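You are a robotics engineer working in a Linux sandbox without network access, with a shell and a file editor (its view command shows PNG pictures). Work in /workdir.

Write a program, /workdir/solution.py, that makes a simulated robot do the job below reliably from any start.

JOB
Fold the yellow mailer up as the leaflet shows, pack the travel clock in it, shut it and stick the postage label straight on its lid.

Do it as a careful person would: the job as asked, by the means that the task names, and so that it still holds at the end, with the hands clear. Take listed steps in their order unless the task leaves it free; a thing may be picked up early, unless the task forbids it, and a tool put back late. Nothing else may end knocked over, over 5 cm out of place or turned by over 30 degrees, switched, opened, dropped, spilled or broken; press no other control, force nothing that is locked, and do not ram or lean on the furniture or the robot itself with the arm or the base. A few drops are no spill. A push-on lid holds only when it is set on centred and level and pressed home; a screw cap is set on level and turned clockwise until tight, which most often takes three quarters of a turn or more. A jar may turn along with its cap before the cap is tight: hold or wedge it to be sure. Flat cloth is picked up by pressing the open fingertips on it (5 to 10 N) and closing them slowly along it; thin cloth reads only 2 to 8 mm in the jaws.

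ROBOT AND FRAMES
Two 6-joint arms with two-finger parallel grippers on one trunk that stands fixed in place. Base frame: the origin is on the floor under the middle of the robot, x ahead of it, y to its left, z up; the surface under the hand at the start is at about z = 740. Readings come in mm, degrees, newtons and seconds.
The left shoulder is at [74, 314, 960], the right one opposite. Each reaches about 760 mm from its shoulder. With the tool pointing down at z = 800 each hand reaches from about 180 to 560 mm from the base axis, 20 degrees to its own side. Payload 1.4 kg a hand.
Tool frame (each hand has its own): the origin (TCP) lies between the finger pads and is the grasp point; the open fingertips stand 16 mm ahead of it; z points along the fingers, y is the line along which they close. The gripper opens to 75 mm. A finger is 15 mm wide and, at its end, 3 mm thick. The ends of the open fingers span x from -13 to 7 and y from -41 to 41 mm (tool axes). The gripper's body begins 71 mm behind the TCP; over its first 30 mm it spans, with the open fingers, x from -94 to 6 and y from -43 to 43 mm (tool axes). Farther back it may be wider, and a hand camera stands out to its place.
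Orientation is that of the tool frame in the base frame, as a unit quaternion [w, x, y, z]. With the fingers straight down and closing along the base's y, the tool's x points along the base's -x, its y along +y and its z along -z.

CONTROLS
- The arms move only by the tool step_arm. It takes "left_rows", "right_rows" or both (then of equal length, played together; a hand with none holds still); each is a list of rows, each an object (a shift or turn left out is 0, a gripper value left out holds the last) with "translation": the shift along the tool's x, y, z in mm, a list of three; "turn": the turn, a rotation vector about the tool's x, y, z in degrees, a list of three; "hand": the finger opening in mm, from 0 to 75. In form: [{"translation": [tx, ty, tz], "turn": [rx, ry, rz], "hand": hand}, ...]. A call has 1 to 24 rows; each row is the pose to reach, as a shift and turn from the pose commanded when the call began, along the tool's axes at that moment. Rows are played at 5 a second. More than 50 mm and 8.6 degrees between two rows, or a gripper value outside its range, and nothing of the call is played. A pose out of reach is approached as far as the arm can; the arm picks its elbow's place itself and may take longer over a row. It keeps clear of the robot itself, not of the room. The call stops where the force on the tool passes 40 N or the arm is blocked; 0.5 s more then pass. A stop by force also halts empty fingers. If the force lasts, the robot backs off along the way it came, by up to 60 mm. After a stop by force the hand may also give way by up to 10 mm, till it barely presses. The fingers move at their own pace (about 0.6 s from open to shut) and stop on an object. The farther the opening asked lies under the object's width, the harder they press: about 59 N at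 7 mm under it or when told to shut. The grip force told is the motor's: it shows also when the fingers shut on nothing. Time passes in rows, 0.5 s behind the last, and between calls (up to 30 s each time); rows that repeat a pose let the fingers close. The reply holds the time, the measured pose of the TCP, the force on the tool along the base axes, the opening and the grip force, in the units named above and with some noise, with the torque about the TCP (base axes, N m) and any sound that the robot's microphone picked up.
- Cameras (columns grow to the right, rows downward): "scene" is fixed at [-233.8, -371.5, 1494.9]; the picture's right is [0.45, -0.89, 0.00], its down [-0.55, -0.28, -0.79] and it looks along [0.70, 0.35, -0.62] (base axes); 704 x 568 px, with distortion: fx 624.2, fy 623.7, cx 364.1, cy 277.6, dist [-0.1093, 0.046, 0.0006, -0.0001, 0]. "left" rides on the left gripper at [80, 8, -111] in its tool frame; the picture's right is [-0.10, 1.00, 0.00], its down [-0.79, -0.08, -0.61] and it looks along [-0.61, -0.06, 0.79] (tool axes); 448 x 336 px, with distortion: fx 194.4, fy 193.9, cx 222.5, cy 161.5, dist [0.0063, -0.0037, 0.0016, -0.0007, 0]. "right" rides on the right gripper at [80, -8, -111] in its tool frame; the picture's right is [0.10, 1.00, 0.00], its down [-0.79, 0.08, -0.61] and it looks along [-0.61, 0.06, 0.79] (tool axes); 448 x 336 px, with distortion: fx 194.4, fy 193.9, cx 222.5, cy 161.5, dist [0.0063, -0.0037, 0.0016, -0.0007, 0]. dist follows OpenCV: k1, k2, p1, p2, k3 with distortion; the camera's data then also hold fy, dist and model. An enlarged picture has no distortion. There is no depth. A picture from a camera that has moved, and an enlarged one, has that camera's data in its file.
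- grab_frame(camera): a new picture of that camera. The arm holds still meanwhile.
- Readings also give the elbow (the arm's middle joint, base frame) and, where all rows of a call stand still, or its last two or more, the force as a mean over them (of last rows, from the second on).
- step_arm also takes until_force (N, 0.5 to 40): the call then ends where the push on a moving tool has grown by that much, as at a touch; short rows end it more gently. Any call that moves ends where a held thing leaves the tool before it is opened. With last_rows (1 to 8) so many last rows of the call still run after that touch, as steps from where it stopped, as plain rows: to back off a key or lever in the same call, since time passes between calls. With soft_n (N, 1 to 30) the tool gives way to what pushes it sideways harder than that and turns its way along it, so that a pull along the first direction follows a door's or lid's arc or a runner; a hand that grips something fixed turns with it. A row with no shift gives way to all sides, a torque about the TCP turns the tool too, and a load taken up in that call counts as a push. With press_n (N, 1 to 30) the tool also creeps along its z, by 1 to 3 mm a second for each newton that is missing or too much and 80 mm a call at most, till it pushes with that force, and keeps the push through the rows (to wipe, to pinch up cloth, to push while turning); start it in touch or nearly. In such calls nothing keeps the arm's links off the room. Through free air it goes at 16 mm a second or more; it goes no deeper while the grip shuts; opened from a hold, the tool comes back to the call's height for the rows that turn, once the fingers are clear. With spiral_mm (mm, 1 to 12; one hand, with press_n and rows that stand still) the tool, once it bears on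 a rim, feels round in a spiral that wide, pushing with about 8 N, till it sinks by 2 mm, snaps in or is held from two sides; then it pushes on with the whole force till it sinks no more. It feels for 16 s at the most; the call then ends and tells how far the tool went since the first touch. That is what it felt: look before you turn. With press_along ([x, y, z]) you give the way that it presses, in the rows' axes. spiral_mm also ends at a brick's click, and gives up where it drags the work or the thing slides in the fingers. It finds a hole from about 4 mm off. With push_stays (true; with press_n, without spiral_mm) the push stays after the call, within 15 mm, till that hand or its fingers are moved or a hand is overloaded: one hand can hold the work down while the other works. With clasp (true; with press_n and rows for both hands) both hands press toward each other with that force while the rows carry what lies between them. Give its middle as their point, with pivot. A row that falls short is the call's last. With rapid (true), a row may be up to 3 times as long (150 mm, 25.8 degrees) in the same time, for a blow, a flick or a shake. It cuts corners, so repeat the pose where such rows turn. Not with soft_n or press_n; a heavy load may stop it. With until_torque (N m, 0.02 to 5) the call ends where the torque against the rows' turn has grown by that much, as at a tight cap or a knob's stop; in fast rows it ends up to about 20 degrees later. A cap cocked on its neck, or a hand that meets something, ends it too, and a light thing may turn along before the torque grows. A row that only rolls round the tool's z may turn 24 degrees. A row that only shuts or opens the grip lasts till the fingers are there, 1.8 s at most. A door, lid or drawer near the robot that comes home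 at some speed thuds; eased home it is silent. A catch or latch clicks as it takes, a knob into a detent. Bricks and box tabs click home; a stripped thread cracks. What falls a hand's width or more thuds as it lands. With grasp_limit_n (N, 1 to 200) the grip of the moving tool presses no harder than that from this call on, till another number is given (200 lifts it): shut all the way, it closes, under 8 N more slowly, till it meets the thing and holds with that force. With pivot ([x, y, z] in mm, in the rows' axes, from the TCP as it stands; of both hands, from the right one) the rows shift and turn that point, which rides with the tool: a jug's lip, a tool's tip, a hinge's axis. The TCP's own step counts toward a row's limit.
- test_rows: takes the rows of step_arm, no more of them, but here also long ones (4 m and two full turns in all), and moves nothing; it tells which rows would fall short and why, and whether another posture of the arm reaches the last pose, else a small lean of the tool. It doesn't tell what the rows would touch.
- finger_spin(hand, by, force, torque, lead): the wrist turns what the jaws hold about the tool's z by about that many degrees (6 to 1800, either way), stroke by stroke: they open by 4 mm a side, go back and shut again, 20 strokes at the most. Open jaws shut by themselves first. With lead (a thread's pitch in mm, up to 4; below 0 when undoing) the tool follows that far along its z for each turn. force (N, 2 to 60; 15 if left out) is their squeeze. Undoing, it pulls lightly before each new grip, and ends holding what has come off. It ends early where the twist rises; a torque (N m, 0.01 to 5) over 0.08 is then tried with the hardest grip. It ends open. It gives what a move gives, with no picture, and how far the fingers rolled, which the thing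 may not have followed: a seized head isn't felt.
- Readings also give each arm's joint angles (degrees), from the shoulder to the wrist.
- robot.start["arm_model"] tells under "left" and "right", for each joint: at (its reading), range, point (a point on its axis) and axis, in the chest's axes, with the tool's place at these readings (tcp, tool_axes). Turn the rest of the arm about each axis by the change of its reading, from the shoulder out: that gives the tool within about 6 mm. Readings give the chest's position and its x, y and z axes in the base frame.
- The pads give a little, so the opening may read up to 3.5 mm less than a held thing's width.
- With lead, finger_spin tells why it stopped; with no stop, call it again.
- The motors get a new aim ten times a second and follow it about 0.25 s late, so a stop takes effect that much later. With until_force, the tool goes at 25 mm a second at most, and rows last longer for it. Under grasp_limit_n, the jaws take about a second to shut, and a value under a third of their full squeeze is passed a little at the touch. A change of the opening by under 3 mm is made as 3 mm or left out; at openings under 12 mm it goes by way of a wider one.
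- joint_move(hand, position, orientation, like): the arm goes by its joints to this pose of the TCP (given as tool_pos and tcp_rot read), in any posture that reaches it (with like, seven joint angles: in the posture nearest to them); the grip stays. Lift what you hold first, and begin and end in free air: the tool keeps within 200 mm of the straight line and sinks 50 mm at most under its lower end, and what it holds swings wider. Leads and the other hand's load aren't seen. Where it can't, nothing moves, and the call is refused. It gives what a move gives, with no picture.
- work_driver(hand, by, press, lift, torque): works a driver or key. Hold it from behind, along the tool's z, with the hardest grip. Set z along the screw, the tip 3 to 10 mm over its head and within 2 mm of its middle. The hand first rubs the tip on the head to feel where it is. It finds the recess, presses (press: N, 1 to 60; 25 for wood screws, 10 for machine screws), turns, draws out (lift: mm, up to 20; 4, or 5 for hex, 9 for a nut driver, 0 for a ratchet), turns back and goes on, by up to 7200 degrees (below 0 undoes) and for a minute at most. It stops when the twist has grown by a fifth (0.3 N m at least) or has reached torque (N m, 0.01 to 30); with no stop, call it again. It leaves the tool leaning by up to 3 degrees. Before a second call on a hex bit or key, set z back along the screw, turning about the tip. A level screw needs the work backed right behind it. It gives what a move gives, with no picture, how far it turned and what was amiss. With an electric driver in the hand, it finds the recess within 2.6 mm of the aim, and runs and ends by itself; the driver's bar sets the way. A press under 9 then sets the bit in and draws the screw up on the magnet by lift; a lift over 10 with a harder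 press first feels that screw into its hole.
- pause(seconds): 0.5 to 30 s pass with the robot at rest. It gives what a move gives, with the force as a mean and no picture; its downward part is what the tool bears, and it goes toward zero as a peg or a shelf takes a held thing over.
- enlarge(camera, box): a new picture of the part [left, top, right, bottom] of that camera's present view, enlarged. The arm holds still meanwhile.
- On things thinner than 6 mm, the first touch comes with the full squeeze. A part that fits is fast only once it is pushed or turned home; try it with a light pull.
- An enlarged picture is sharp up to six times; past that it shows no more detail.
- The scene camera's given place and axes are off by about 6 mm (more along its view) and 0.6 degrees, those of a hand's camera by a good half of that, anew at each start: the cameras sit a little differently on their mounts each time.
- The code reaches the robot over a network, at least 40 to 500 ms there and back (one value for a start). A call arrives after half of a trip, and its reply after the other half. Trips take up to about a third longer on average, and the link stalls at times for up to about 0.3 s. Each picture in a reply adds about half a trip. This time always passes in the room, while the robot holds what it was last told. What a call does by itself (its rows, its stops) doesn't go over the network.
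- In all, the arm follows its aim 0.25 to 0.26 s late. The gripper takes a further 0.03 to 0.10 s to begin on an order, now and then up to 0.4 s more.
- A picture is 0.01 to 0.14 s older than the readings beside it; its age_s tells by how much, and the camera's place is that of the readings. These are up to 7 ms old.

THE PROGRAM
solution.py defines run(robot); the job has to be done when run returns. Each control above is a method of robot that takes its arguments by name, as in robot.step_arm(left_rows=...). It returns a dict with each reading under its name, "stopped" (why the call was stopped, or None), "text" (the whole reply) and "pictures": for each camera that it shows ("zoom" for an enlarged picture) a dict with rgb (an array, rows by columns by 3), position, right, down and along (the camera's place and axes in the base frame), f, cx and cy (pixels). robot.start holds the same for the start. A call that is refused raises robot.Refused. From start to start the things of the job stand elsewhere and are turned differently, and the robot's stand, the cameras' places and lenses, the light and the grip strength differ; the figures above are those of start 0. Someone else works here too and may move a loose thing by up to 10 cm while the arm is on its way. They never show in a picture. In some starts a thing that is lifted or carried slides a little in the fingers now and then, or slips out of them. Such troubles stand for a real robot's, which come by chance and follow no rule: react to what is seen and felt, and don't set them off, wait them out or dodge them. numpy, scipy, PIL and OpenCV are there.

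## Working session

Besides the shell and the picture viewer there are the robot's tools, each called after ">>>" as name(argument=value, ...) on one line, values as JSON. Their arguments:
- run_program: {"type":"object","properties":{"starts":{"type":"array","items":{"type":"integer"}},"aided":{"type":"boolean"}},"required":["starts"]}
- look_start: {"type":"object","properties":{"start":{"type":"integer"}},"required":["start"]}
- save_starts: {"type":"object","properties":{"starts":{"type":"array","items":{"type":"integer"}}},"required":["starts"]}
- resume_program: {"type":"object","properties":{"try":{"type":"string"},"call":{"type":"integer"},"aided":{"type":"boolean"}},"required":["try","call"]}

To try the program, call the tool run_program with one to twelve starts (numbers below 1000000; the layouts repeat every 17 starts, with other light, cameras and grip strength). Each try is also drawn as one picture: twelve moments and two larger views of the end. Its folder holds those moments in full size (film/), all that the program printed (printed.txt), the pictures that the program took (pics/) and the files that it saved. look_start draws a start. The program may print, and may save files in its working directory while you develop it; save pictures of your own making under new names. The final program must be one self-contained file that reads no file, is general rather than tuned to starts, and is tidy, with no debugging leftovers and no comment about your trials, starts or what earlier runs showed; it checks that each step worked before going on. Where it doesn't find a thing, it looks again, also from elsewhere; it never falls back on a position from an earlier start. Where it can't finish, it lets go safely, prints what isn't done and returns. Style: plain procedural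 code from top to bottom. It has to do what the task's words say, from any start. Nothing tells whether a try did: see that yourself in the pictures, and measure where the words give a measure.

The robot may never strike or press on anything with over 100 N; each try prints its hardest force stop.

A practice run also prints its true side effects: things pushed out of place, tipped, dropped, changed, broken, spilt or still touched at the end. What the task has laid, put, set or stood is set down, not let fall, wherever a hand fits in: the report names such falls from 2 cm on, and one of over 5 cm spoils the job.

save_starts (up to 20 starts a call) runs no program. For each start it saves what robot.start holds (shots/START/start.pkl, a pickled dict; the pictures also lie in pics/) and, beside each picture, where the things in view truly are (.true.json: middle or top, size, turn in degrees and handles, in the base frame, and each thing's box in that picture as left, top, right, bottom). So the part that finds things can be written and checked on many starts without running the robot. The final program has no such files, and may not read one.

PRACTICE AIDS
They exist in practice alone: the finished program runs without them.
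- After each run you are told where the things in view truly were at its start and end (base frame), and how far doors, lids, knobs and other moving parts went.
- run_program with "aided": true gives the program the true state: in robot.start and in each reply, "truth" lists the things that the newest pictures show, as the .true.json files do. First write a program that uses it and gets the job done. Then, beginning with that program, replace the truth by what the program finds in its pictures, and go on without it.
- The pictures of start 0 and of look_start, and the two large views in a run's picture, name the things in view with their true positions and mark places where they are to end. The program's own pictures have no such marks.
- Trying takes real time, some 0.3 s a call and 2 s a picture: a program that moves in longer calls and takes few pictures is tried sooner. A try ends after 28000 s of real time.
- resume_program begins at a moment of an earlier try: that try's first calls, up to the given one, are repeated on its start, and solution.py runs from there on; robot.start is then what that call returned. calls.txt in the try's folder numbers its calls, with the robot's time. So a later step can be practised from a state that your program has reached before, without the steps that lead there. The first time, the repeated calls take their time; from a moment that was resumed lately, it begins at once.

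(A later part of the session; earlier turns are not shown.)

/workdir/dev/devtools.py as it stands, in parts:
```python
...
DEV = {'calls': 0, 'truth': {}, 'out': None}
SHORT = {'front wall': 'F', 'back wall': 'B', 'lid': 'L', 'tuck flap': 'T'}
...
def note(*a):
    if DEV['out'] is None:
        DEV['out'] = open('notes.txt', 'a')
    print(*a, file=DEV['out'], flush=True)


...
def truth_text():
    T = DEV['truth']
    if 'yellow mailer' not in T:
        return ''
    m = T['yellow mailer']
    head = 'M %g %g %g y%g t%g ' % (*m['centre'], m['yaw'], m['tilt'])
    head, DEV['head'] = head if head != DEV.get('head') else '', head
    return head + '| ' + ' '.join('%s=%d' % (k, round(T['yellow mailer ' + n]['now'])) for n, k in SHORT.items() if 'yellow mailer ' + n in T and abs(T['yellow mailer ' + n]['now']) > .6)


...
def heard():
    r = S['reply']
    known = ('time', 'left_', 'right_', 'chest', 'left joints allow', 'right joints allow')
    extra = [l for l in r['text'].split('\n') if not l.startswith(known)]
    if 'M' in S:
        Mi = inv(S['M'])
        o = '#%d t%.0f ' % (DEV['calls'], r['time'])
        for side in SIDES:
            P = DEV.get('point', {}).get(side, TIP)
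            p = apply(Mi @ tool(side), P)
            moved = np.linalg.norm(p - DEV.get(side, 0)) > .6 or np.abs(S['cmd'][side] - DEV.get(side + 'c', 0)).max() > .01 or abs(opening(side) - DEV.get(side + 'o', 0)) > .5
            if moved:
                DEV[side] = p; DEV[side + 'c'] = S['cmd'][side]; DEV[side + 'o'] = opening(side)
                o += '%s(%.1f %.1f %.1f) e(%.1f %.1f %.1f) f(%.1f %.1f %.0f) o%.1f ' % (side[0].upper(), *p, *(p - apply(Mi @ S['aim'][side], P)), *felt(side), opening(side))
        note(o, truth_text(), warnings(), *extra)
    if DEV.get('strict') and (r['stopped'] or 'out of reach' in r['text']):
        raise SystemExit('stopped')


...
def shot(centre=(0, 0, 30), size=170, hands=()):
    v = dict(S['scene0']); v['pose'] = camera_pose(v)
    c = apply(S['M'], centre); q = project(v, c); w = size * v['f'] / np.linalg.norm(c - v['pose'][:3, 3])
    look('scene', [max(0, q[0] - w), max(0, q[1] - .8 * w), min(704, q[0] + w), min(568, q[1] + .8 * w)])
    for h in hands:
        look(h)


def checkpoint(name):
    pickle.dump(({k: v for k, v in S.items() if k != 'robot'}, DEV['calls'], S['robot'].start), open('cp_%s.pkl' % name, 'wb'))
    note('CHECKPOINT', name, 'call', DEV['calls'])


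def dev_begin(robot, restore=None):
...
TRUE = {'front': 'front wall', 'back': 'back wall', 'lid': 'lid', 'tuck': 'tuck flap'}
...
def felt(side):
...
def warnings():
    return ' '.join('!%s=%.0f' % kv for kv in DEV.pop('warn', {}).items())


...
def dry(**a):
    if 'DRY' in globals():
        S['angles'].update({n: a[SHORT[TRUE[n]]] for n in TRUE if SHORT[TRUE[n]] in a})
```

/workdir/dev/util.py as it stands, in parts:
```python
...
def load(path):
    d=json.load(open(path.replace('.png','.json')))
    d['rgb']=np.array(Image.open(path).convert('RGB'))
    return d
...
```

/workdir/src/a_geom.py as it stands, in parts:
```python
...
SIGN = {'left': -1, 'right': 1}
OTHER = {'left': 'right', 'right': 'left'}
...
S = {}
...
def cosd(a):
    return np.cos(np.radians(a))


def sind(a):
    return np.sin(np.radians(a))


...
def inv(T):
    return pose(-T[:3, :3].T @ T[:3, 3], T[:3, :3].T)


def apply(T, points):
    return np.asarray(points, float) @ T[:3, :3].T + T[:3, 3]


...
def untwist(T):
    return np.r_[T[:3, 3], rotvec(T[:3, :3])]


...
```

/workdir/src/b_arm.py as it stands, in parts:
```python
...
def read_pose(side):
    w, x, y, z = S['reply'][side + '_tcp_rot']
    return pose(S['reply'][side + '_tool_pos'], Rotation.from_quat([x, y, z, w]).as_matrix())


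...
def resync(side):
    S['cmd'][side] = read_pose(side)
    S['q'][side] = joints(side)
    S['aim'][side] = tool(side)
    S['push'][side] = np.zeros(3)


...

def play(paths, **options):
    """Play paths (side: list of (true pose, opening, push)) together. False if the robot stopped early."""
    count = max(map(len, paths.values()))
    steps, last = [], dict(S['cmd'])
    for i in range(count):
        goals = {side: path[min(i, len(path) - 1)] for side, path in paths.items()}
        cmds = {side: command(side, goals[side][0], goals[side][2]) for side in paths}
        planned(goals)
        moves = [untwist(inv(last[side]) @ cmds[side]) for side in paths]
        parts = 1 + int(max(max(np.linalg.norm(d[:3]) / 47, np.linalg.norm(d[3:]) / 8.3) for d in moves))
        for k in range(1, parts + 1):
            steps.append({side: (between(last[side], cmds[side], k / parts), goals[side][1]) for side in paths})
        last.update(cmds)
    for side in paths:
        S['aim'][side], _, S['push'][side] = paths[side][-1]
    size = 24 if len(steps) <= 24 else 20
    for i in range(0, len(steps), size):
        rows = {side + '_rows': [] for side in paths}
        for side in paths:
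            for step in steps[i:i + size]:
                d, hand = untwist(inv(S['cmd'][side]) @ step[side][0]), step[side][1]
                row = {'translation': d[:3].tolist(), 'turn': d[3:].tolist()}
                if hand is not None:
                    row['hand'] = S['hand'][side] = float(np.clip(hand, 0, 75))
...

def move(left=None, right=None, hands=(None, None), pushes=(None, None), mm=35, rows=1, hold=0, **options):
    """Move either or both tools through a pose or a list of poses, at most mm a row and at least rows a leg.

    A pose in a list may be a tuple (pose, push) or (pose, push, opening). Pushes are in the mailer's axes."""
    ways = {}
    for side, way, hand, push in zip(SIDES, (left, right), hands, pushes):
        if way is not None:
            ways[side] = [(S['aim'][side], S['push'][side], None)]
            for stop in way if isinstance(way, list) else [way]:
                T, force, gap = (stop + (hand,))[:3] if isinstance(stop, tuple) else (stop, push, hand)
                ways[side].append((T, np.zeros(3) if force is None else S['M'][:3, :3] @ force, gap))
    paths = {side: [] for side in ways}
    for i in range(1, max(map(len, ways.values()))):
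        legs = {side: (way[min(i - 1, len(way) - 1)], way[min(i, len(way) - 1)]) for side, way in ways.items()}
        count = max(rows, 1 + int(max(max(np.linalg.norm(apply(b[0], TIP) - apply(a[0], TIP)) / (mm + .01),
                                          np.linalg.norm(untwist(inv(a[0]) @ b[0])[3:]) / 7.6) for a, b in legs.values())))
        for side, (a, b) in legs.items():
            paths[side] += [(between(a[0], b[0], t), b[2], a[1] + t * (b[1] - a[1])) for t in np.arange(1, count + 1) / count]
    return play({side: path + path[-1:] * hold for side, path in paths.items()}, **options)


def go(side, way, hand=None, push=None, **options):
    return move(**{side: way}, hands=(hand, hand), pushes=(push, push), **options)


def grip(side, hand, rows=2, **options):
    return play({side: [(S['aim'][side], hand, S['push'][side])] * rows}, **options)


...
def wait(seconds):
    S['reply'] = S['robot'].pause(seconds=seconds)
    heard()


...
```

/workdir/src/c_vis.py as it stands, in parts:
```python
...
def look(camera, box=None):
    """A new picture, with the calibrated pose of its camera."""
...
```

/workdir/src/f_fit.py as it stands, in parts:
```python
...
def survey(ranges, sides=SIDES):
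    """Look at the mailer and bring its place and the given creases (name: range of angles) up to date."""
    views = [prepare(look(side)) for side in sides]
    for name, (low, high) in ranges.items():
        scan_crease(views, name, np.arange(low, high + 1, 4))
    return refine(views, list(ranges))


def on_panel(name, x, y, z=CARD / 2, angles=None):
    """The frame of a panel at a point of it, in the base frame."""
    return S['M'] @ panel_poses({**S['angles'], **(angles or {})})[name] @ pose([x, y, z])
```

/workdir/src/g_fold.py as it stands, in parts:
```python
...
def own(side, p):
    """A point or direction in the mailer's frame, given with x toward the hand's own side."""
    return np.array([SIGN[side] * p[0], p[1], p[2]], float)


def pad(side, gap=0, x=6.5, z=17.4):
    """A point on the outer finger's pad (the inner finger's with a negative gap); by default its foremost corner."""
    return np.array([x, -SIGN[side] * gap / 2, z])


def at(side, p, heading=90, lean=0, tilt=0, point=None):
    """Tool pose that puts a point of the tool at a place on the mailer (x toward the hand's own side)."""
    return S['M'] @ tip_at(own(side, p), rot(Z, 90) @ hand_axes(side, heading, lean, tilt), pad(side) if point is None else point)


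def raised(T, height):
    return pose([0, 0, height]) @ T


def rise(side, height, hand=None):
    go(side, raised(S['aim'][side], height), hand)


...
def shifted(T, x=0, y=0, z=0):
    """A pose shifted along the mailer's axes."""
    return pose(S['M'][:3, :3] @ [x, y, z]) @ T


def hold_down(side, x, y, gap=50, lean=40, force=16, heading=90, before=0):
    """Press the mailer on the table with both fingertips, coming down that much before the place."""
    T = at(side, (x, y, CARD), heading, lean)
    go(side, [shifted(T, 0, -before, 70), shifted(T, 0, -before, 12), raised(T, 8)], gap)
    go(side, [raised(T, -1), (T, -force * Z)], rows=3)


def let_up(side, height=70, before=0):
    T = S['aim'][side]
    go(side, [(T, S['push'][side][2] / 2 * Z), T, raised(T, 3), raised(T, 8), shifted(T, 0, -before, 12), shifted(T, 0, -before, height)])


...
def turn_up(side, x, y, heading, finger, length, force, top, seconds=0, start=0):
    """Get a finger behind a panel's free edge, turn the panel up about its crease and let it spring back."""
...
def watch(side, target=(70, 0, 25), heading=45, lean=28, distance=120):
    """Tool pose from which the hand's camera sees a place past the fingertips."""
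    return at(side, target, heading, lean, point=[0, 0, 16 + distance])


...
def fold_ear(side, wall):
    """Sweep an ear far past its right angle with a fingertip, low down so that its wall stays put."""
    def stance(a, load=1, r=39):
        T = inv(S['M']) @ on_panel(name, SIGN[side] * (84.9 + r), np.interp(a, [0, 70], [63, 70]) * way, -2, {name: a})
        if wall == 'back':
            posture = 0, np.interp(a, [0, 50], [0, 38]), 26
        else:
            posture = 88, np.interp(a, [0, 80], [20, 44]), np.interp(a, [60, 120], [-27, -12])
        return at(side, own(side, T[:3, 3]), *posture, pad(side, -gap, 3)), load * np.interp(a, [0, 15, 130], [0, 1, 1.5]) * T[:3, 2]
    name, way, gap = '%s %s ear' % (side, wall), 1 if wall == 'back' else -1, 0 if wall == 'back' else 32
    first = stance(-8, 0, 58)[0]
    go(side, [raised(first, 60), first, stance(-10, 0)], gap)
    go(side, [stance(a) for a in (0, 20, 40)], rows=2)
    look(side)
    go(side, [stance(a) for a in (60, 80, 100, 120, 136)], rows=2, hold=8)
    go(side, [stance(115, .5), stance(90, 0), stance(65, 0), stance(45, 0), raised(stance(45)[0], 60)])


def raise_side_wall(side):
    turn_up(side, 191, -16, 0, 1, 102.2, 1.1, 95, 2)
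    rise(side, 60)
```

View /workdir/pics/m.png

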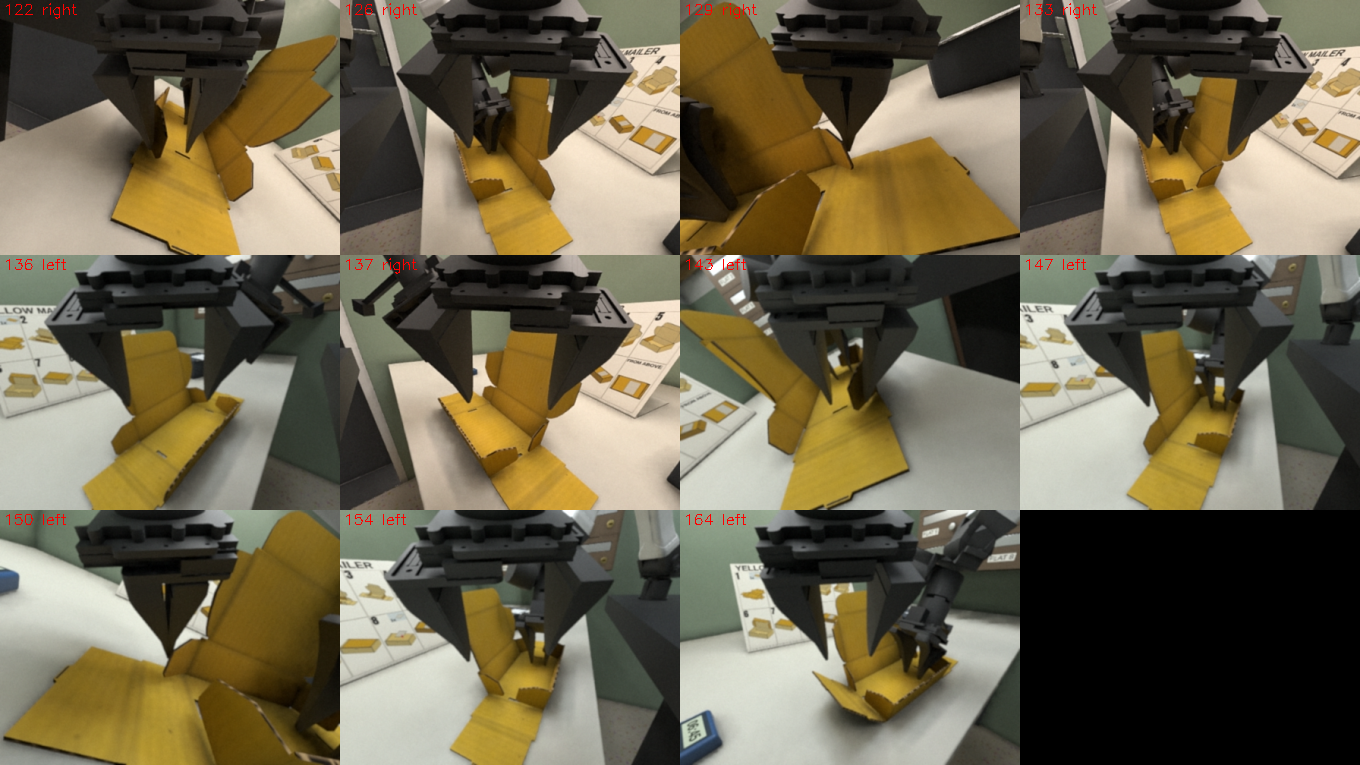

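```bash
cd /workdir && python3 - <<'E'
s=open('src/g_fold.py').read()
s=s.replace("""    go(side, [stance(a) for a in (0, 20, 40)], rows=2)
    look(side)
    go(side, [stance(a) for a in (60, 80, 100, 120, 136)], rows=2, hold=8)
""","""    go(side, [stance(a) for a in (0, 20, 40, 60, 80, 100, 116, 130)], rows=2, hold=8)
""")
s=s.rstrip('\n')+'''


def roll_side_wall(side):
    """Stand the side wall up with the inner finger, roll it over the ears and pinch it against the outer finger."""
    def stance(outer, roll, r, tilt, force, gap=None, inward=0):
        T = inv(S['M']) @ on_panel(side + ' inner', SIGN[side] * (143.1 + r), 0, -2,
                                   {side + ' outer': outer, side + ' top': roll / 2, side + ' inner': roll / 2})
        p = own(side, T[:3, 3])
        gap = gap or 90 - p[0]
        return at(side, p, 0, 36, tilt, pad(side, -gap)), force * T[:3, 2] - own(side, inward * X), gap
    rest = S['angles'][side + ' outer']
    first = stance(rest - 18, 0, 45, 22, 0, 44)
    go(side, [raised(first[0], 50), first], 44)
    go(side, [stance(rest - 5, 0, 38, 22, .5, 44, 1), stance(70, 8, 36, 20, 1.2, 44), stance(88, 16, 34, 12, 1.6, 44)], mm=10)
    go(side, [stance(90, a, 32, 8, 3, 44) for a in (35, 55, 75, 95)], mm=5)
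    look(side); shot()
    for a in (115,135,155,170):
        go(side, stance(90, a, 32, np.interp(a, [95, 150], [8, 0]), 0, None, 2), mm=4)
    look(side); look(OTHER[side])
    grip(side, 0, grasp_limit_n=25)
    look(side); look(OTHER[side]); shot()


'''
open('src/g_fold.py','w').write(s)
E
cat > dev/x.py <<'E'
def run(robot):
    dev_begin(robot,('040_start8','side'))
    S['M']=pickle.load(open('/workdir/runs/039_start8/cp_back.pkl','rb'))[0]['M']
    DEV['strict']=1
    roll_side_wall('left')
    checkpoint('pinch')
E
./dry x ; ./mk x
```

```text
run:5 roll_side_wall:207 !l:li=-2
run:5 roll_side_wall:211 !l:lfe=0
run:5 roll_side_wall:211 !l:lfe=1
run:5 roll_side_wall:213 grip:193 !l:lfe=-1
seconds 15.6
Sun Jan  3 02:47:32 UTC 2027
```

>>> resume_program(try="040_start8", call=164, aided=true)

```text
start 8: the program ran to its end; ended at 299 s after 15 calls; force stops 0; side effects: lp mailer is still touched; lp mailer left side is still touched; lp mailer left roll is still touched; lp mailer left inner is still touched; picture: runs/041_start8/film.png
truly, at the start (base frame, mm): yellow mailer middle [394.0, 2.0, 741.0], turned -104.0 degrees; travel clock middle [454.0, 381.0, 752.0], turned -168.0 degrees; yellow mailer inside top [398.0, 1.0, 743.0], turned -104.0 degrees; postage label middle [493.0, -245.0, 815.0], turned -107.0 degrees; yellow mailer right inner wall middle [353.0, -159.0, 741.0], turned to 0.0 degrees (shut 90.0, open 0.0); yellow mailer right wall top middle [360.0, -134.0, 741.0], turned to 0.0 degrees (shut 90.0, open 0.0); yellow mailer right front ear middle [296.0, -84.0, 741.0], turned to -0.0 degrees (shut 90.0, open 0.0); yellow mailer right outer wall middle [367.0, -107.0, 741.0], turned to -0.0 degrees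 (shut 90.0, open 0.0); yellow mailer right back ear middle [440.0, -120.0, 741.0], turned to 0.0 degrees (shut 90.0, open 0.0); yellow mailer front wall middle [321.0, 20.0, 741.0], turned to 0.0 degrees (shut 90.0, open 0.0); yellow mailer back wall middle [467.0, -17.0, 741.0], turned to -0.0 degrees (shut 90.0, open 0.0); yellow mailer right lid wing middle [517.0, -126.0, 741.0], turned to 0.0 degrees (shut 90.0, open 0.0); label feeder middle [532.0, -257.0, 777.0], turned -107.0 degrees; yellow mailer lid middle [539.0, -35.0, 741.0], turned to -0.0 degrees (shut 90.0, open 0.0); yellow mailer left front ear middle [348.0, 124.0, 741.0], turned to -0.0 degrees (shut 90.0, open 0.0); yellow mailer left outer wall middle [422.0, 111.0, 741.0], turned to -0.0 degrees (shut 90.0, open 0.0)
truly, at the end (base frame, mm): yellow mailer middle [359.0, 55.0, 741.0], turned -92.0 degrees; travel clock middle [454.0, 381.0, 752.0], turned -168.0 degrees; yellow mailer inside top [363.0, 55.0, 743.0], turned -92.0 degrees; postage label middle [493.0, -245.0, 815.0], turned -107.0 degrees; yellow mailer left wall top middle [362.0, 131.0, 790.0], turned to 51.7 degrees (shut 90.0, open 0.0); yellow mailer left inner wall middle [361.0, 107.0, 783.0], turned to 49.1 degrees (shut 90.0, open 0.0); yellow mailer left outer wall middle [362.0, 139.0, 765.0], turned to 101.1 degrees (shut 90.0, open 0.0); yellow mailer right front ear middle [318.0, -32.0, 770.0], turned to 79.8 degrees (shut 90.0, open 0.0); yellow mailer left back ear middle [405.0, 124.0, 769.0], turned to 129.5 degrees (shut 90.0, open 0.0); yellow mailer left front ear middle [317.0, 125.0, 768.0], turned to 137.2 degrees (shut 90.0, open 0.0); yellow mailer right back ear middle [395.0, -36.0, 770.0],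 turned to 76.9 degrees (shut 90.0, open 0.0); yellow mailer right outer wall middle [355.0, -57.0, 742.0], turned to 0.0 degrees (shut 90.0, open 0.0); yellow mailer front wall middle [300.0, 57.0, 764.0], turned to 71.6 degrees (shut 90.0, open 0.0); yellow mailer left lid wing middle [432.0, 142.0, 839.0], turned to 45.4 degrees (shut 90.0, open 0.0); yellow mailer back wall middle [419.0, 53.0, 764.0], turned to 69.2 degrees (shut 90.0, open 0.0); yellow mailer right wall top middle [354.0, -85.0, 742.0], turned to 0.2 degrees (shut 90.0, open 0.0)
truly, parts that move: yellow mailer right inner wall turns from 90 (shut) to 0 (open) degrees: 0 at the start, 0 to 0 on the way, -0 at the end; yellow mailer right wall top turns from 90 (shut) to 0 (open) degrees: 0 at the start, 0 to 0.2 on the way, 0.2 at the end; yellow mailer right front ear turns from 90 (shut) to 0 (open) degrees: -0 at the start, -1.1 to 147 on the way, 79.8 at the end; yellow mailer right outer wall turns from 90 (shut) to 0 (open) degrees: -0 at the start, -0 to -0 on the way, 0 at the end; yellow mailer right back ear turns from 90 (shut) to 0 (open) degrees: 0 at the start, -0.9 to 142.3 on the way, 76.9 at the end; yellow mailer front wall turns from 90 (shut) to 0 (open) degrees: 0 at the start, 0 to 80.4 on the way, 71.6 at the end; yellow mailer back wall turns from 90 (shut) to 0 (open) degrees: -0 at the start, -0 to 81.7 on the way, 69.2 at the end; yellow mailer right lid wing turns from 90 (shut) to 0 (open) degrees: 0 at the start, 0 to 1.5 on the way, 1.4 at the end
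```

```bash
cd /workdir && ./nt  ; ./show - all 0-999 4 340
```

```text
runs/041_start8
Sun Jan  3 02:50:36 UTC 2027
#165 t282 L(-201.0 3.7 38.9) e(0.2 -0.7 -0.9) f(-0.4 -0.2 1) o44.1 R(45.7 -16.5 3.4) e(6.5 -4.9 -4.2) f(-0.0 -0.1 -20) o30.2  M 358 56 741 y-91 t0 | F=75 B=68 lo=45 lt=1 li=1 lfe=80 lbe=76 rfe=80 rbe=
#166 t285 L(-105.3 6.3 91.3) e(1.5 1.9 0.9) f(0.7 -0.4 0) o43.8  | F=75 B=68 lo=90 lt=7 li=6 lfe=90 lbe=91 lw=45 rfe=80 rbe=77 
#167 t288 L(-71.9 5.3 57.2) e(1.5 0.9 0.5) f(-0.9 -0.4 -2) o44.1  | F=75 B=68 lo=91 lt=64 li=19 lfe=99 lbe=104 lw=45 rfe=80 rbe=77 
#170 t289 L(-64.4 6.8 55.3) e(6.9 2.3 9.2) f(3.0 5.0 -8) o38.3  | F=74 B=71 lo=98 lt=62 li=19 lfe=130 lbe=121 lw=45 rfe=80 rbe=77 
#171 t290 L(-65.3 7.4 52.9) e(8.2 2.9 16.6) f(4.8 10.9 -18) o33.9  | F=73 B=71 lo=99 lt=61 li=24 lfe=133 lbe=123 lw=45 rfe=80 rbe=77 
#172 t292 L(-68.8 9.5 51.6) e(8.6 5.1 23.2) f(5.3 15.3 -25) o25.8 R(45.9 -15.4 3.4) e(6.7 -3.8 -4.2) f(-0.0 -0.2 -20) o29.9  M 359 56 741 y-92 t0 | F=72 B=71 lo=100 lt=58 li=34 lfe=136 lbe=127 lw=45 r
#173 t293 L(-71.4 15.4 50.9) e(9.8 10.9 26.7) f(5.8 15.5 -25) o18.8  M 359 55 741 y-92 t0 | F=72 B=70 lo=100 lt=55 li=43 lfe=137 lbe=129 lw=45 rfe=80 rbe=77 
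#176 t299 L(-72.0 18.7 51.7) e(9.1 14.3 27.5) f(5.4 13.8 -23) o15.1  | F=72 B=69 L=6 lo=101 lt=52 li=49 lfe=137 lw=45 rfe=80 rbe=77 
CHECKPOINT pinch call 179
```

View /workdir/pics/m.png

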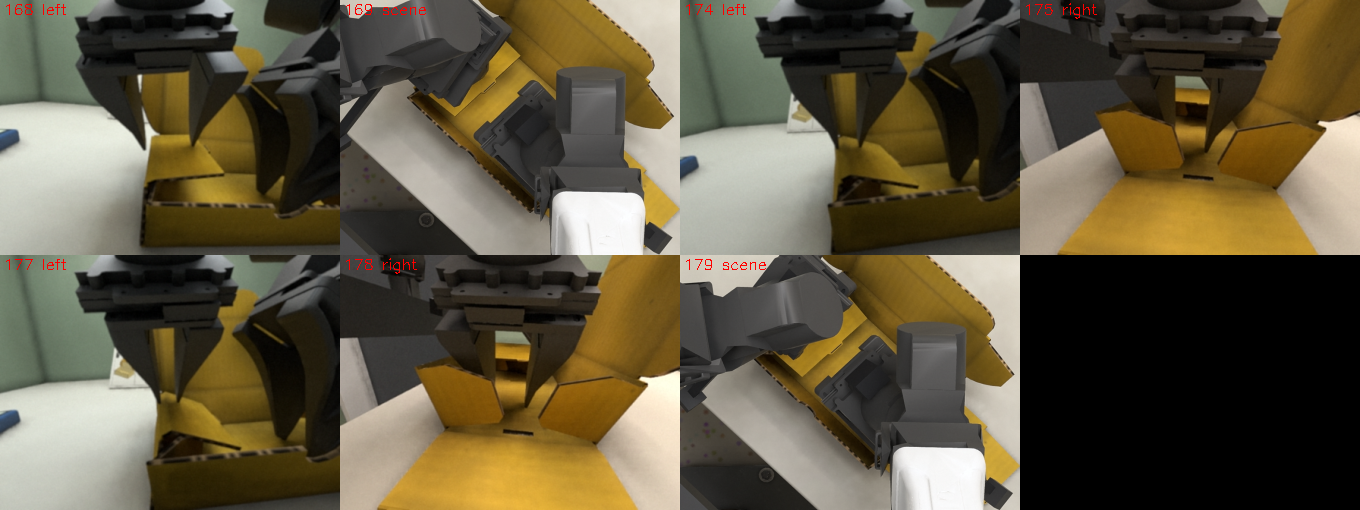

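```bash
cd /workdir && cat > dev/t.py <<'E'
def ang(n):
    t=DEV['truth'].get('yellow mailer '+TRUE[n])
    return t['now'] if t else np.nan
def run(robot):
    global heard
    dev_begin(robot,('039_start8','front'))
    heard=lambda:None
    def st(a,f,r=38):
        out,along=sind(a)*Z-cosd(a)*Y,cosd(a)*Z+sind(a)*Y
        return at('right',np.array([45,-51.5,1.5])+r*out-2*along,90,38,-np.interp(a,[50,95,130],[26,0,-10]),pad('right',-40)),f*along
    go('right',[raised(st(60,0)[0],60),st(60,0)],40)
    for top,f,secs in ((140,5,[0.5]),(140,5,[30]),(140,5,[30,30]),(150,10,[7]),(155,20,[7]),(140,5,[.5]),(140,5,[.5])):
        go('right',[st(80,0),st(100,2),st(120,4),st(140,5),st(top,f)],rows=2)
        o='%d %d %s: %.1f'%(top,f,secs,ang('front'))
        for s in secs:
            wait(s); o+=' %.1f'%ang('front')
        o+=' f%s'%felt('right')
        go('right',[st(140,5),st(120,2),st(100,0),st(80,0),st(60,0)],rows=2)
        o+=' -> %.1f'%ang('front'); wait(5)
        note(o,'%.1f'%ang('front'))
E
./dry t; ./mk t
```

```text
run:13 !r:F=0 !r:L=-0 !r:T=-0
run:18 !r:L=-0 !r:T=-0 !r:F=0
140 5 [0.5]: nan nan f[0. 0. 0.] -> nan nan
run:13 !r:F=0 !r:L=-0 !r:T=-0
run:18 !r:L=-0 !r:T=-0 !r:F=0
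140 5 [30]: nan nan f[0. 0. 0.] -> nan nan
run:13 !r:F=0 !r:L=-0 !r:T=-0
run:18 !r:L=-0 !r:T=-0 !r:F=0
140 5 [30, 30]: nan nan nan f[0. 0. 0.] -> nan nan
run:13 !r:F=0 !r:L=-4 !r:T=-2 !hands=13 !r:rw=-0
run:18 !r:L=-2 !r:T=-2 !hands=14 !r:F=0
150 10 [7]: nan nan f[0. 0. 0.] -> nan nan
run:13 !r:F=0 !r:L=-6 !r:T=-2 !r:rw=-2 !hands=12
run:18 !r:L=-3 !r:T=-2 !r:rw=1 !hands=13 !r:F=0
155 20 [7]: nan nan f[0. 0. 0.] -> nan nan
run:13 !r:F=0 !r:L=-0 !r:T=-0
run:18 !r:L=-0 !r:T=-0 !r:F=0
140 5 [0.5]: nan nan f[0. 0. 0.] -> nan nan
run:13 !r:F=0 !r:L=-0 !r:T=-0
run:18 !r:L=-0 !r:T=-0 !r:F=0
140 5 [0.5]: nan nan f[0. 0. 0.] -> nan nan
seconds 41.6
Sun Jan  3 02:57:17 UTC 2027
```

>>> resume_program(try="039_start8", call=119, aided=true)

```text
start 8: the program ran to its end; ended at 381 s after 30 calls; force stops 0; side effects: none; picture: runs/042_start8/film.png
truly, at the start (base frame, mm): yellow mailer middle [394.0, 2.0, 741.0], turned -104.0 degrees; travel clock middle [454.0, 381.0, 752.0], turned -168.0 degrees; yellow mailer inside top [398.0, 1.0, 743.0], turned -104.0 degrees; postage label middle [493.0, -245.0, 815.0], turned -107.0 degrees; yellow mailer right inner wall middle [353.0, -159.0, 741.0], turned to 0.0 degrees (shut 90.0, open 0.0); yellow mailer right wall top middle [360.0, -134.0, 741.0], turned to 0.0 degrees (shut 90.0, open 0.0); yellow mailer right front ear middle [296.0, -84.0, 741.0], turned to -0.0 degrees (shut 90.0, open 0.0); yellow mailer right outer wall middle [367.0, -107.0, 741.0], turned to -0.0 degrees (shut 90.0, open 0.0); yellow mailer right back ear middle [440.0, -120.0, 741.0], turned to 0.0 degrees (shut 90.0, open 0.0); yellow mailer front wall middle [321.0, 20.0, 741.0], turned to 0.0 degrees (shut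 90.0, open 0.0); yellow mailer back wall middle [467.0, -17.0, 741.0], turned to -0.0 degrees (shut 90.0, open 0.0); yellow mailer right lid wing middle [517.0, -126.0, 741.0], turned to 0.0 degrees (shut 90.0, open 0.0); label feeder middle [532.0, -257.0, 777.0], turned -107.0 degrees; yellow mailer lid middle [539.0, -35.0, 741.0], turned to -0.0 degrees (shut 90.0, open 0.0); yellow mailer left front ear middle [348.0, 124.0, 741.0], turned to -0.0 degrees (shut 90.0, open 0.0); yellow mailer left outer wall middle [422.0, 111.0, 741.0], turned to -0.0 degrees (shut 90.0, open 0.0)
truly, at the end (base frame, mm): yellow mailer middle [384.0, 64.0, 741.0], turned -86.0 degrees; travel clock middle [454.0, 381.0, 752.0], turned -168.0 degrees; yellow mailer inside top [388.0, 64.0, 743.0], turned -86.0 degrees; postage label middle [493.0, -245.0, 815.0], turned -107.0 degrees; yellow mailer front wall middle [327.0, 60.0, 765.0], turned to 76.1 degrees (shut 90.0, open 0.0); yellow mailer right front ear middle [334.0, -47.0, 763.0], turned to -0.8 degrees (shut 90.0, open 0.0); yellow mailer left outer wall middle [376.0, 176.0, 742.0], turned to 0.0 degrees (shut 90.0, open 0.0); yellow mailer back wall middle [442.0, 68.0, 765.0], turned to 74.5 degrees (shut 90.0, open 0.0); yellow mailer left front ear middle [319.0, 167.0, 763.0], turned to -0.8 degrees (shut 90.0, open 0.0); yellow mailer left back ear middle [434.0, 175.0, 763.0], turned to -0.8 degrees (shut 90.0, open 0.0); yellow mailer left wall top middle [374.0, 203.0, 742.0], turned to -0.1 degrees (shut 90.0, open 0.0); yellow mailer right outer wall middle [392.0, -48.0, 741.0], turned to -0.0 degrees (shut 90.0, open 0.0); yellow mailer left lid wing middle [438.0, 157.0, 840.0], turned to 45.4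 degrees (shut 90.0, open 0.0); yellow mailer lid middle [457.0, 69.0, 837.0], turned to 5.9 degrees (shut 90.0, open 0.0); yellow mailer left inner wall middle [372.0, 230.0, 742.0], turned to 0.1 degrees (shut 90.0, open 0.0); yellow mailer right wall top middle [394.0, -76.0, 742.0], turned to 0.1 degrees (shut 90.0, open 0.0)
truly, parts that move: yellow mailer right inner wall turns from 90 (shut) to 0 (open) degrees: 0 at the start, 0 to 0 on the way, -0 at the end; yellow mailer right wall top turns from 90 (shut) to 0 (open) degrees: 0 at the start, 0 to 0.2 on the way, 0.1 at the end; yellow mailer right front ear turns from 90 (shut) to 0 (open) degrees: -0 at the start, -13.6 to -0 on the way, -0.8 at the end; yellow mailer right outer wall turns from 90 (shut) to 0 (open) degrees: -0 at the start, -0 to 1 on the way, -0 at the end; yellow mailer right back ear turns from 90 (shut) to 0 (open) degrees: 0 at the start, -0.9 to 0 on the way, -0.8 at the end; yellow mailer front wall turns from 90 (shut) to 0 (open) degrees: 0 at the start, 0 to 141 on the way, 76.1 at the end; yellow mailer back wall turns from 90 (shut) to 0 (open) degrees: -0 at the start, -0 to 79.3 on the way, 74.5 at the end; yellow mailer right lid wing turns from 90 (shut) to 0 (open) degrees: 0 at the start, 0 to 1.5 on the way, 1.4 at the end
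```

```bash
cd /workdir && ./nt
```

```text
runs/042_start8
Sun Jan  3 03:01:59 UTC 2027
140 5 [0.5]: 135.6 135.6 f[-0.26  3.53 -3.99] -> 80.4 80.4
140 5 [30]: 135.3 135.3 f[ 0.42  3.14 -3.84] -> 80.4 80.4
140 5 [30, 30]: 135.1 135.1 135.1 f[ 0.02  3.5  -3.95] -> 80.4 80.4
STOPPED stopped in row 3 (right hand): the held thing left the tool; the commanded pose is now the measured one 
150 10 [7]: 140.0 141.0 f[ -1.12   5.44 -10.04] -> 129.1 129.1
155 20 [7]: 90.4 90.4 f[ -0.29   3.21 -11.28] -> 65.7 65.8
140 5 [0.5]: 82.2 82.2 f[-0.43  0.15 -1.65] -> 68.2 68.2
140 5 [0.5]: 78.1 78.1 f[ 0.81 -0.55  1.9 ] -> 76.1 76.1
```

```bash
cd /workdir && python3 - <<'E'
s=open('src/b_arm.py').read()
a=s.index("    size = 24 if len(steps)"); b=s.index("def move(")
s=s[:a]+'''    while steps:
        batch = steps[:24 if len(steps) <= 24 else 20]
        rows = {side + '_rows': [] for side in paths}
        for side in paths:
            for step in batch:
                d, hand = untwist(inv(S['cmd'][side]) @ step[side][0]), step[side][1]
                row = {'translation': d[:3].tolist(), 'turn': d[3:].tolist()}
                if hand is not None:
                    row['hand'] = S['hand'][side] = float(np.clip(hand, 0, 75))
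                rows[side + '_rows'].append(row)
        S['reply'] = S['robot'].step_arm(**rows, **options)
        for side in paths:
            S['cmd'][side] = batch[-1][side][0]
        heard()
        parted = re.search(r'row (\\d+) \\((\\w+) hand\\): the held thing left', S['reply']['stopped'] or '')
        if parted and not carrying:
            S['cmd'].update({side: read_pose(side) for side in paths})
            batch = batch[:min(int(parted[1]), len(steps) - 1)]
        elif S['reply']['stopped'] or 'out of reach' in S['reply']['text']:
            note('STOPPED', S['reply']['stopped'], S['reply']['text'].partition('as the arm can: ')[2].split('\\n')[0])
            for side in paths:
                resync(side)
            return False
        steps = steps[len(batch):]
    return True


'''+s[b:]
s=s.replace("def play(paths, **options):","def play(paths, carrying=False, **options):")
open('src/b_arm.py','w').write(s)
s=open('src/a_geom.py').read()
open('src/a_geom.py','w').write('import re\n\n'+s)
s=open('dev/devtools.py').read()
s=s.replace("if DEV.get('strict') and (r['stopped'] or","if DEV.get('strict') and (r['stopped'] and 'held thing' not in r['stopped'] or")
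# print only changed angles
s=s.replace("""    return head + '| ' + ' '.join('%s=%d' % (k, round(T['yellow mailer ' + n]['now'])) for n, k in SHORT.items() if 'yellow mailer ' + n in T and abs(T['yellow mailer ' + n]['now']) > .6)""",
"""    last, out = DEV.setdefault('last', {}), []
    for n, k in SHORT.items():
        if 'yellow mailer ' + n in T and abs(T['yellow mailer ' + n]['now'] - last.get(k, 0)) > 1.5:
            last[k] = T['yellow mailer ' + n]['now']; out.append('%s=%d' % (k, round(last[k])))
    return head + '| ' + ' '.join(out)""")
s=s.replace("np.linalg.norm(p - DEV.get(side, 0)) > .6","np.linalg.norm(p - DEV.get(side, 0)) > 2")
s=s.replace("'%s(%.1f %.1f %.1f) e(%.1f %.1f %.1f) f(%.1f %.1f %.0f) o%.1f '","'%s(%.0f %.0f %.0f) e(%.0f %.0f %.0f) f(%.0f %.0f %.0f) o%.1f '")
s=s.replace("note(o, truth_text(), warnings(), *extra)","note(o.replace('-0 ','0 ').replace('-0)','0)'), truth_text(), warnings(), *extra)")
open('dev/devtools.py','w').write(s)
s=open('src/g_fold.py').read()
a=s.index('def raise_side_wall')
s=s[:a]+'''def right_walls(side):
    """Folding the ears has pushed the front and back walls outward: push them upright again."""
    outside = at(side, (50, -84, 36), 80, 25, -8)
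    go(side, [raised(outside, 50), outside, (shifted(outside, 0, 29), 2 * Y), outside, raised(outside, 70)], 0, mm=20)
    edge = apply(inv(S['M']), on_panel('tuck', 0, 242)[:3, 3])
    behind = at(side, (55, edge[1] + 15, edge[2] - 16), 50, 25)
    go(side, [at(side, (110, -50, 215), 60, 25), raised(behind, 40), behind])
    go(side, [at(side, (55, 40, 176), 50, 25), raised(behind, 4), raised(behind, 45), at(side, (130, -30, 215), 50, 25)], mm=25)


def raise_side_wall(side):
    turn_up(side, 191, -16, 0, 1, 102.2, 1.1, 95)
    rise(side, 60)


def roll_side_wall(side):
    """Stand the side wall up with the inner finger, roll it over the ears and pinch it against the outer finger."""
    def stance(outer, roll, r, tilt, force, gap, inward=0):
        T = inv(S['M']) @ on_panel(side + ' inner', SIGN[side] * (143.1 + r), 0, -2,
                                   {side + ' outer': outer, side + ' top': min(.7 * roll, 65), side + ' inner': roll - min(.7 * roll, 65)})
        return at(side, own(side, T[:3, 3]), 0, 36, tilt, pad(side, -gap)), force * T[:3, 2] - own(side, inward * X), gap
    rest = S['angles'][side + ' outer']
    first = stance(rest - 18, 0, 45, 22, 0, 50)
    go(side, [raised(first[0], 50), first], 50)
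    go(side, [stance(rest - 5, 0, 38, 22, .5, 50, 1), stance(70, 8, 36, 20, 1.2, 50), stance(88, 16, 34, 15, 1.6, 50)], mm=10)
    for a in (50,75,95,110,125):
        go(side, stance(np.interp(a,[50,95],[90,86]), a, 33, 15, 2.6, 50), mm=5)
    look(side); shot()
    for a,g in ((140,36),(155,27),(170,18)):
        go(side, stance(88, a, 34, np.interp(a, [125, 170], [15, 0]), 0, g, np.interp(a, [140, 170], [0, 2])), mm=4)
    look(side); look(OTHER[side])
    grip(side, 0, grasp_limit_n=25)
    look(side); look(OTHER[side]); shot()


'''
open('src/g_fold.py','w').write(s)
E
cat > dev/x.py <<'E'
def run(robot):
    dev_begin(robot,('040_start8','ears'))
    S['M']=M=pickle.load(open('/workdir/runs/039_start8/cp_back.pkl','rb'))[0]['M']
    DEV['strict']=1
    right_walls('left'); dry(F=80,B=79)
    let_up('right')
    move(watch('left'),watch('right'),hands=(75,75))
    survey({'front':(60,90),'back':(60,90)})
    move(at('left',(90,-40,100),70,32),watch('right',(120,0,35),30))
    hold_down('left',45,-12,30,32,20,80,10)
    DEV['point']={'right':pad('right',40)}
    raise_side_wall('right'); dry(ro=45)
    S['angles']['right outer']=45
    checkpoint('side')
    DEV['point']={'right':pad('right',-50)}
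    roll_side_wall('right')
    checkpoint('pinch')
E
./dry x ; ./mk x
```

```text
run:5 right_walls:194 !hands=4 !l:F=-1
run:5 right_walls:198 !l:T=0
run:10 hold_down:39 !l:floor=1
run:12 raise_side_wall:202 turn_up:72 catch_edge:55 !r:ri=-1
run:12 raise_side_wall:202 turn_up:72 catch_edge:56 !r:ri=0 !rslab=154
run:12 raise_side_wall:202 turn_up:78 !rslab=154
run:12 raise_side_wall:202 turn_up:81 !rslab=154
run:16 roll_side_wall:215 !r:ri=-1
run:16 roll_side_wall:222 grip:198 !r:rfe=-2
seconds 55.8
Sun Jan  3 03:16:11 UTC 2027
```

```bash
cd /workdir && sed -i "s/at(side, (50, -84, 36), 80, 25, -8)/at(side, (66, -84, 36), 80, 34, -8)/; s/turn_up(side, 191, -16, 0, 1, 102.2/turn_up(side, 193, 0, 0, 1, 104.5/" src/g_fold.py; ./dry x | grep -E 'slab|hands|short' ; ./mk x
```

```text
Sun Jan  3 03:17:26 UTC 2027
```

>>> resume_program(try="040_start8", call=154, aided=true)

```text
start 8: the program ran to its end; ended at 310 s after 35 calls; force stops 0; side effects: lp mailer is still touched; lp mailer right side is still touched; lp mailer right inner is still touched; picture: runs/043_start8/film.png
truly, at the start (base frame, mm): yellow mailer middle [394.0, 2.0, 741.0], turned -104.0 degrees; travel clock middle [454.0, 381.0, 752.0], turned -168.0 degrees; yellow mailer inside top [398.0, 1.0, 743.0], turned -104.0 degrees; postage label middle [493.0, -245.0, 815.0], turned -107.0 degrees; yellow mailer right inner wall middle [353.0, -159.0, 741.0], turned to 0.0 degrees (shut 90.0, open 0.0); yellow mailer right wall top middle [360.0, -134.0, 741.0], turned to 0.0 degrees (shut 90.0, open 0.0); yellow mailer right front ear middle [296.0, -84.0, 741.0], turned to -0.0 degrees (shut 90.0, open 0.0); yellow mailer right outer wall middle [367.0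, -107.0, 741.0], turned to -0.0 degrees (shut 90.0, open 0.0); yellow mailer right back ear middle [440.0, -120.0, 741.0], turned to 0.0 degrees (shut 90.0, open 0.0); yellow mailer front wall middle [321.0, 20.0, 741.0], turned to 0.0 degrees (shut 90.0, open 0.0); yellow mailer back wall middle [467.0, -17.0, 741.0], turned to -0.0 degrees (shut 90.0, open 0.0); yellow mailer right lid wing middle [517.0, -126.0, 741.0], turned to 0.0 degrees (shut 90.0, open 0.0); label feeder middle [532.0, -257.0, 777.0], turned -107.0 degrees; yellow mailer lid middle [539.0, -35.0, 741.0], turned to -0.0 degrees (shut 90.0, open 0.0); yellow mailer left front ear middle [348.0, 124.0, 741.0], turned to -0.0 degrees (shut 90.0, open 0.0); yellow mailer left outer wall middle [422.0, 111.0, 741.0], turned to -0.0 degrees (shut 90.0, open 0.0)
truly, at the end (base frame, mm): yellow mailer middle [357.0, 57.0, 741.0], turned -91.0 degrees; travel clock middle [454.0, 381.0, 752.0], turned -168.0 degrees; postage label middle [493.0, -245.0, 815.0], turned -107.0 degrees; yellow mailer right wall top middle [356.0, -29.0, 792.0], turned to 53.8 degrees (shut 90.0, open 0.0); yellow mailer right inner wall middle [356.0, -20.0, 771.0], turned to 111.3 degrees (shut 90.0, open 0.0); yellow mailer right outer wall middle [356.0, -31.0, 766.0], turned to 90.1 degrees (shut 90.0, open 0.0); yellow mailer right front ear middle [322.0, -27.0, 768.0], turned to 90.9 degrees (shut 90.0, open 0.0); yellow mailer right back ear middle [391.0, -28.0, 768.0], turned to 91.0 degrees (shut 90.0, open 0.0); yellow mailer left front ear middle [323.0, 146.0, 768.0], turned to 79.7 degrees (shut 90.0, open 0.0); yellow mailer left back ear middle [394.0, 147.0, 768.0], turned to 76.1 degrees (shut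 90.0, open 0.0); yellow mailer left outer wall middle [359.0, 169.0, 742.0], turned to 0.0 degrees (shut 90.0, open 0.0); yellow mailer front wall middle [301.0, 57.0, 765.0], turned to 78.1 degrees (shut 90.0, open 0.0); yellow mailer back wall middle [414.0, 56.0, 765.0], turned to 77.6 degrees (shut 90.0, open 0.0); yellow mailer right lid wing middle [423.0, -38.0, 839.0], turned to 1.4 degrees (shut 90.0, open 0.0); yellow mailer left wall top middle [359.0, 197.0, 742.0], turned to -0.1 degrees (shut 90.0, open 0.0); yellow mailer left lid wing middle [413.0, 145.0, 840.0], turned to 45.4 degrees (shut 90.0, open 0.0)
truly, parts that move: yellow mailer right inner wall turns from 90 (shut) to 0 (open) degrees: 0 at the start, 0 to 111.3 on the way, 111.3 at the end; yellow mailer right wall top turns from 90 (shut) to 0 (open) degrees: 0 at the start, 0 to 70.2 on the way, 53.8 at the end; yellow mailer right front ear turns from 90 (shut) to 0 (open) degrees: -0 at the start, -1.1 to 147 on the way, 90.9 at the end; yellow mailer right outer wall turns from 90 (shut) to 0 (open) degrees: -0 at the start, -0 to 92.5 on the way, 90.1 at the end; yellow mailer right back ear turns from 90 (shut) to 0 (open) degrees: 0 at the start, -0.9 to 142.3 on the way, 91 at the end; yellow mailer front wall turns from 90 (shut) to 0 (open) degrees: 0 at the start, 0 to 80.6 on the way, 78.1 at the end; yellow mailer back wall turns from 90 (shut) to 0 (open) degrees: -0 at the start, -0 to 81.7 on the way, 77.6 at the end; yellow mailer right lid wing turns from 90 (shut) to 0 (open) degrees: 0 at the start, 0 to 1.5 on the way, 1.4 at the end
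```

```bash
cd /workdir && ./nt  ; ./show - all 0-999 4 340
```

```text
runs/043_start8
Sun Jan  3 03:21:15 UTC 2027
#155 t261 L(-62 -81 112) e(-1 3 2) f(1 0 -1) o0.0 R(46 -16 3) e(7 -5 -4) f(0 0 -20) o30.2  M 358 56 741 y-91 t0 | F=81 B=68 L=6 lfe=80 lbe=76 rfe=80 rbe=77 
#156 t264 L(-51 117 173) e(0 -1 0) f(0 0 0) o0.0  | lw=45 
#157 t267 L(-127 -26 220) e(-1 1 1) f(1 0 -1) o0.0  M 357 56 741 y-91 t0 | B=81  the right forearm leant on something, up to 7 N
#158 t270 R(40 -10 78) e(0 2 1) f(0 0 0) o29.9  |  
#159 t271 L(-110 -42 130) e(0 -2 -1) f(0 0 0) o75.1 R(109 -41 131) e(-1 -1 0) f(0 0 0) o75.1  |  
  fit 0.53/788 d(-0.7 0.4 0.7) F=84/ B=80/
#162 t273 L(-86 -38 105) e(-1 1 0) f(0 0 -1) o75.1 R(150 -50 141) e(2 -1 0) f(0 0 -1) o75.1  |  
#163 t275 L(-40 -11 17) e(0 0 1) f(1 1 -2) o30.2  |  
#164 t277 L(-45 -15 4) e(-5 -4 -4) f(0 -1 -19) o30.2  |   the left forearm leant on something, up to 9 N
#165 t279 R(199 -2 8) e(-1 -2 0) f(0 0 0) o40.0  |   the left forearm leant on something, up to 8 N
#166 t281 R(192 -2 1) e(-2 -2 1) f(-4 0 -3) o40.3  |  
#167 t283 R(190 -1 1) e(-2 -1 1) f(-5 1 -2) o40.3  | ro=2 
#168 t288 R(137 -3 82) e(55 -3 -14) f(0 -1 2) o40.0  M 357 57 741 y-91 t0 | B=80 ro=51 rt=10 ri=9 
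#169 t291 R(80 -1 95) e(-2 -1 -1) f(-1 0 0) o40.0  | F=79 B=77 ro=90 rt=8 ri=7 rfe=90 
#170 t293 R(194 0 56) e(0 0 1) f(-1 1 -2) o40.0  | ro=43 rt=1 ri=1 rfe=80 
#171 t294 R(194 1 116) e(0 1 2) f(0 1 -1) o40.0  |  
CHECKPOINT side call 171
#172 t296 R(180 -1 44) e(2 -1 1) f(-2 2 -4) o49.9  |  
#173 t299 R(79 1 92) e(-5 1 2) f(0 -1 1) o49.9  | ro=90 rt=10 ri=8 rfe=90 rbe=90 
#174 t301 R(57 1 80) e(-4 1 1) f(0 -1 0) o49.9  | ro=92 rt=34 ri=13 rfe=100 rbe=99 
#175 t302 R(50 1 68) e(-4 1 1) f(0 -1 -1) o49.9  | rt=53 rfe=97 rbe=98 
#176 t303 R(48 1 57) e(-4 1 2) f(1 -1 -1) o49.9  | ro=91 rt=63 ri=20 
#177 t304 R(50 1 48) e(-3 1 1) f(2 -1 -1) o50.2  | ro=88 rt=70 ri=30 rfe=93 rbe=95 
#178 t305 R(55 2 39) e(-1 2 1) f(2 -1 -1) o50.2  | ri=46 rfe=90 rbe=92 
#181 t306 R(49 2 35) e(-2 2 4) f(-1 0 -2) o36.2  | rt=67 ri=61 rbe=90 
#182 t307 R(53 3 31) e(-1 3 6) f(-2 1 -4) o26.7  | rt=63 ri=81 
#183 t308 R(55 3 28) e(-2 3 8) f(-3 2 -4) o19.1  | rt=58 ri=100 
#186 t309 R(56 3 27) e(-1 3 7) f(-3 2 -5) o15.1  | ro=90 rt=54 ri=110 
CHECKPOINT pinch call 189
```

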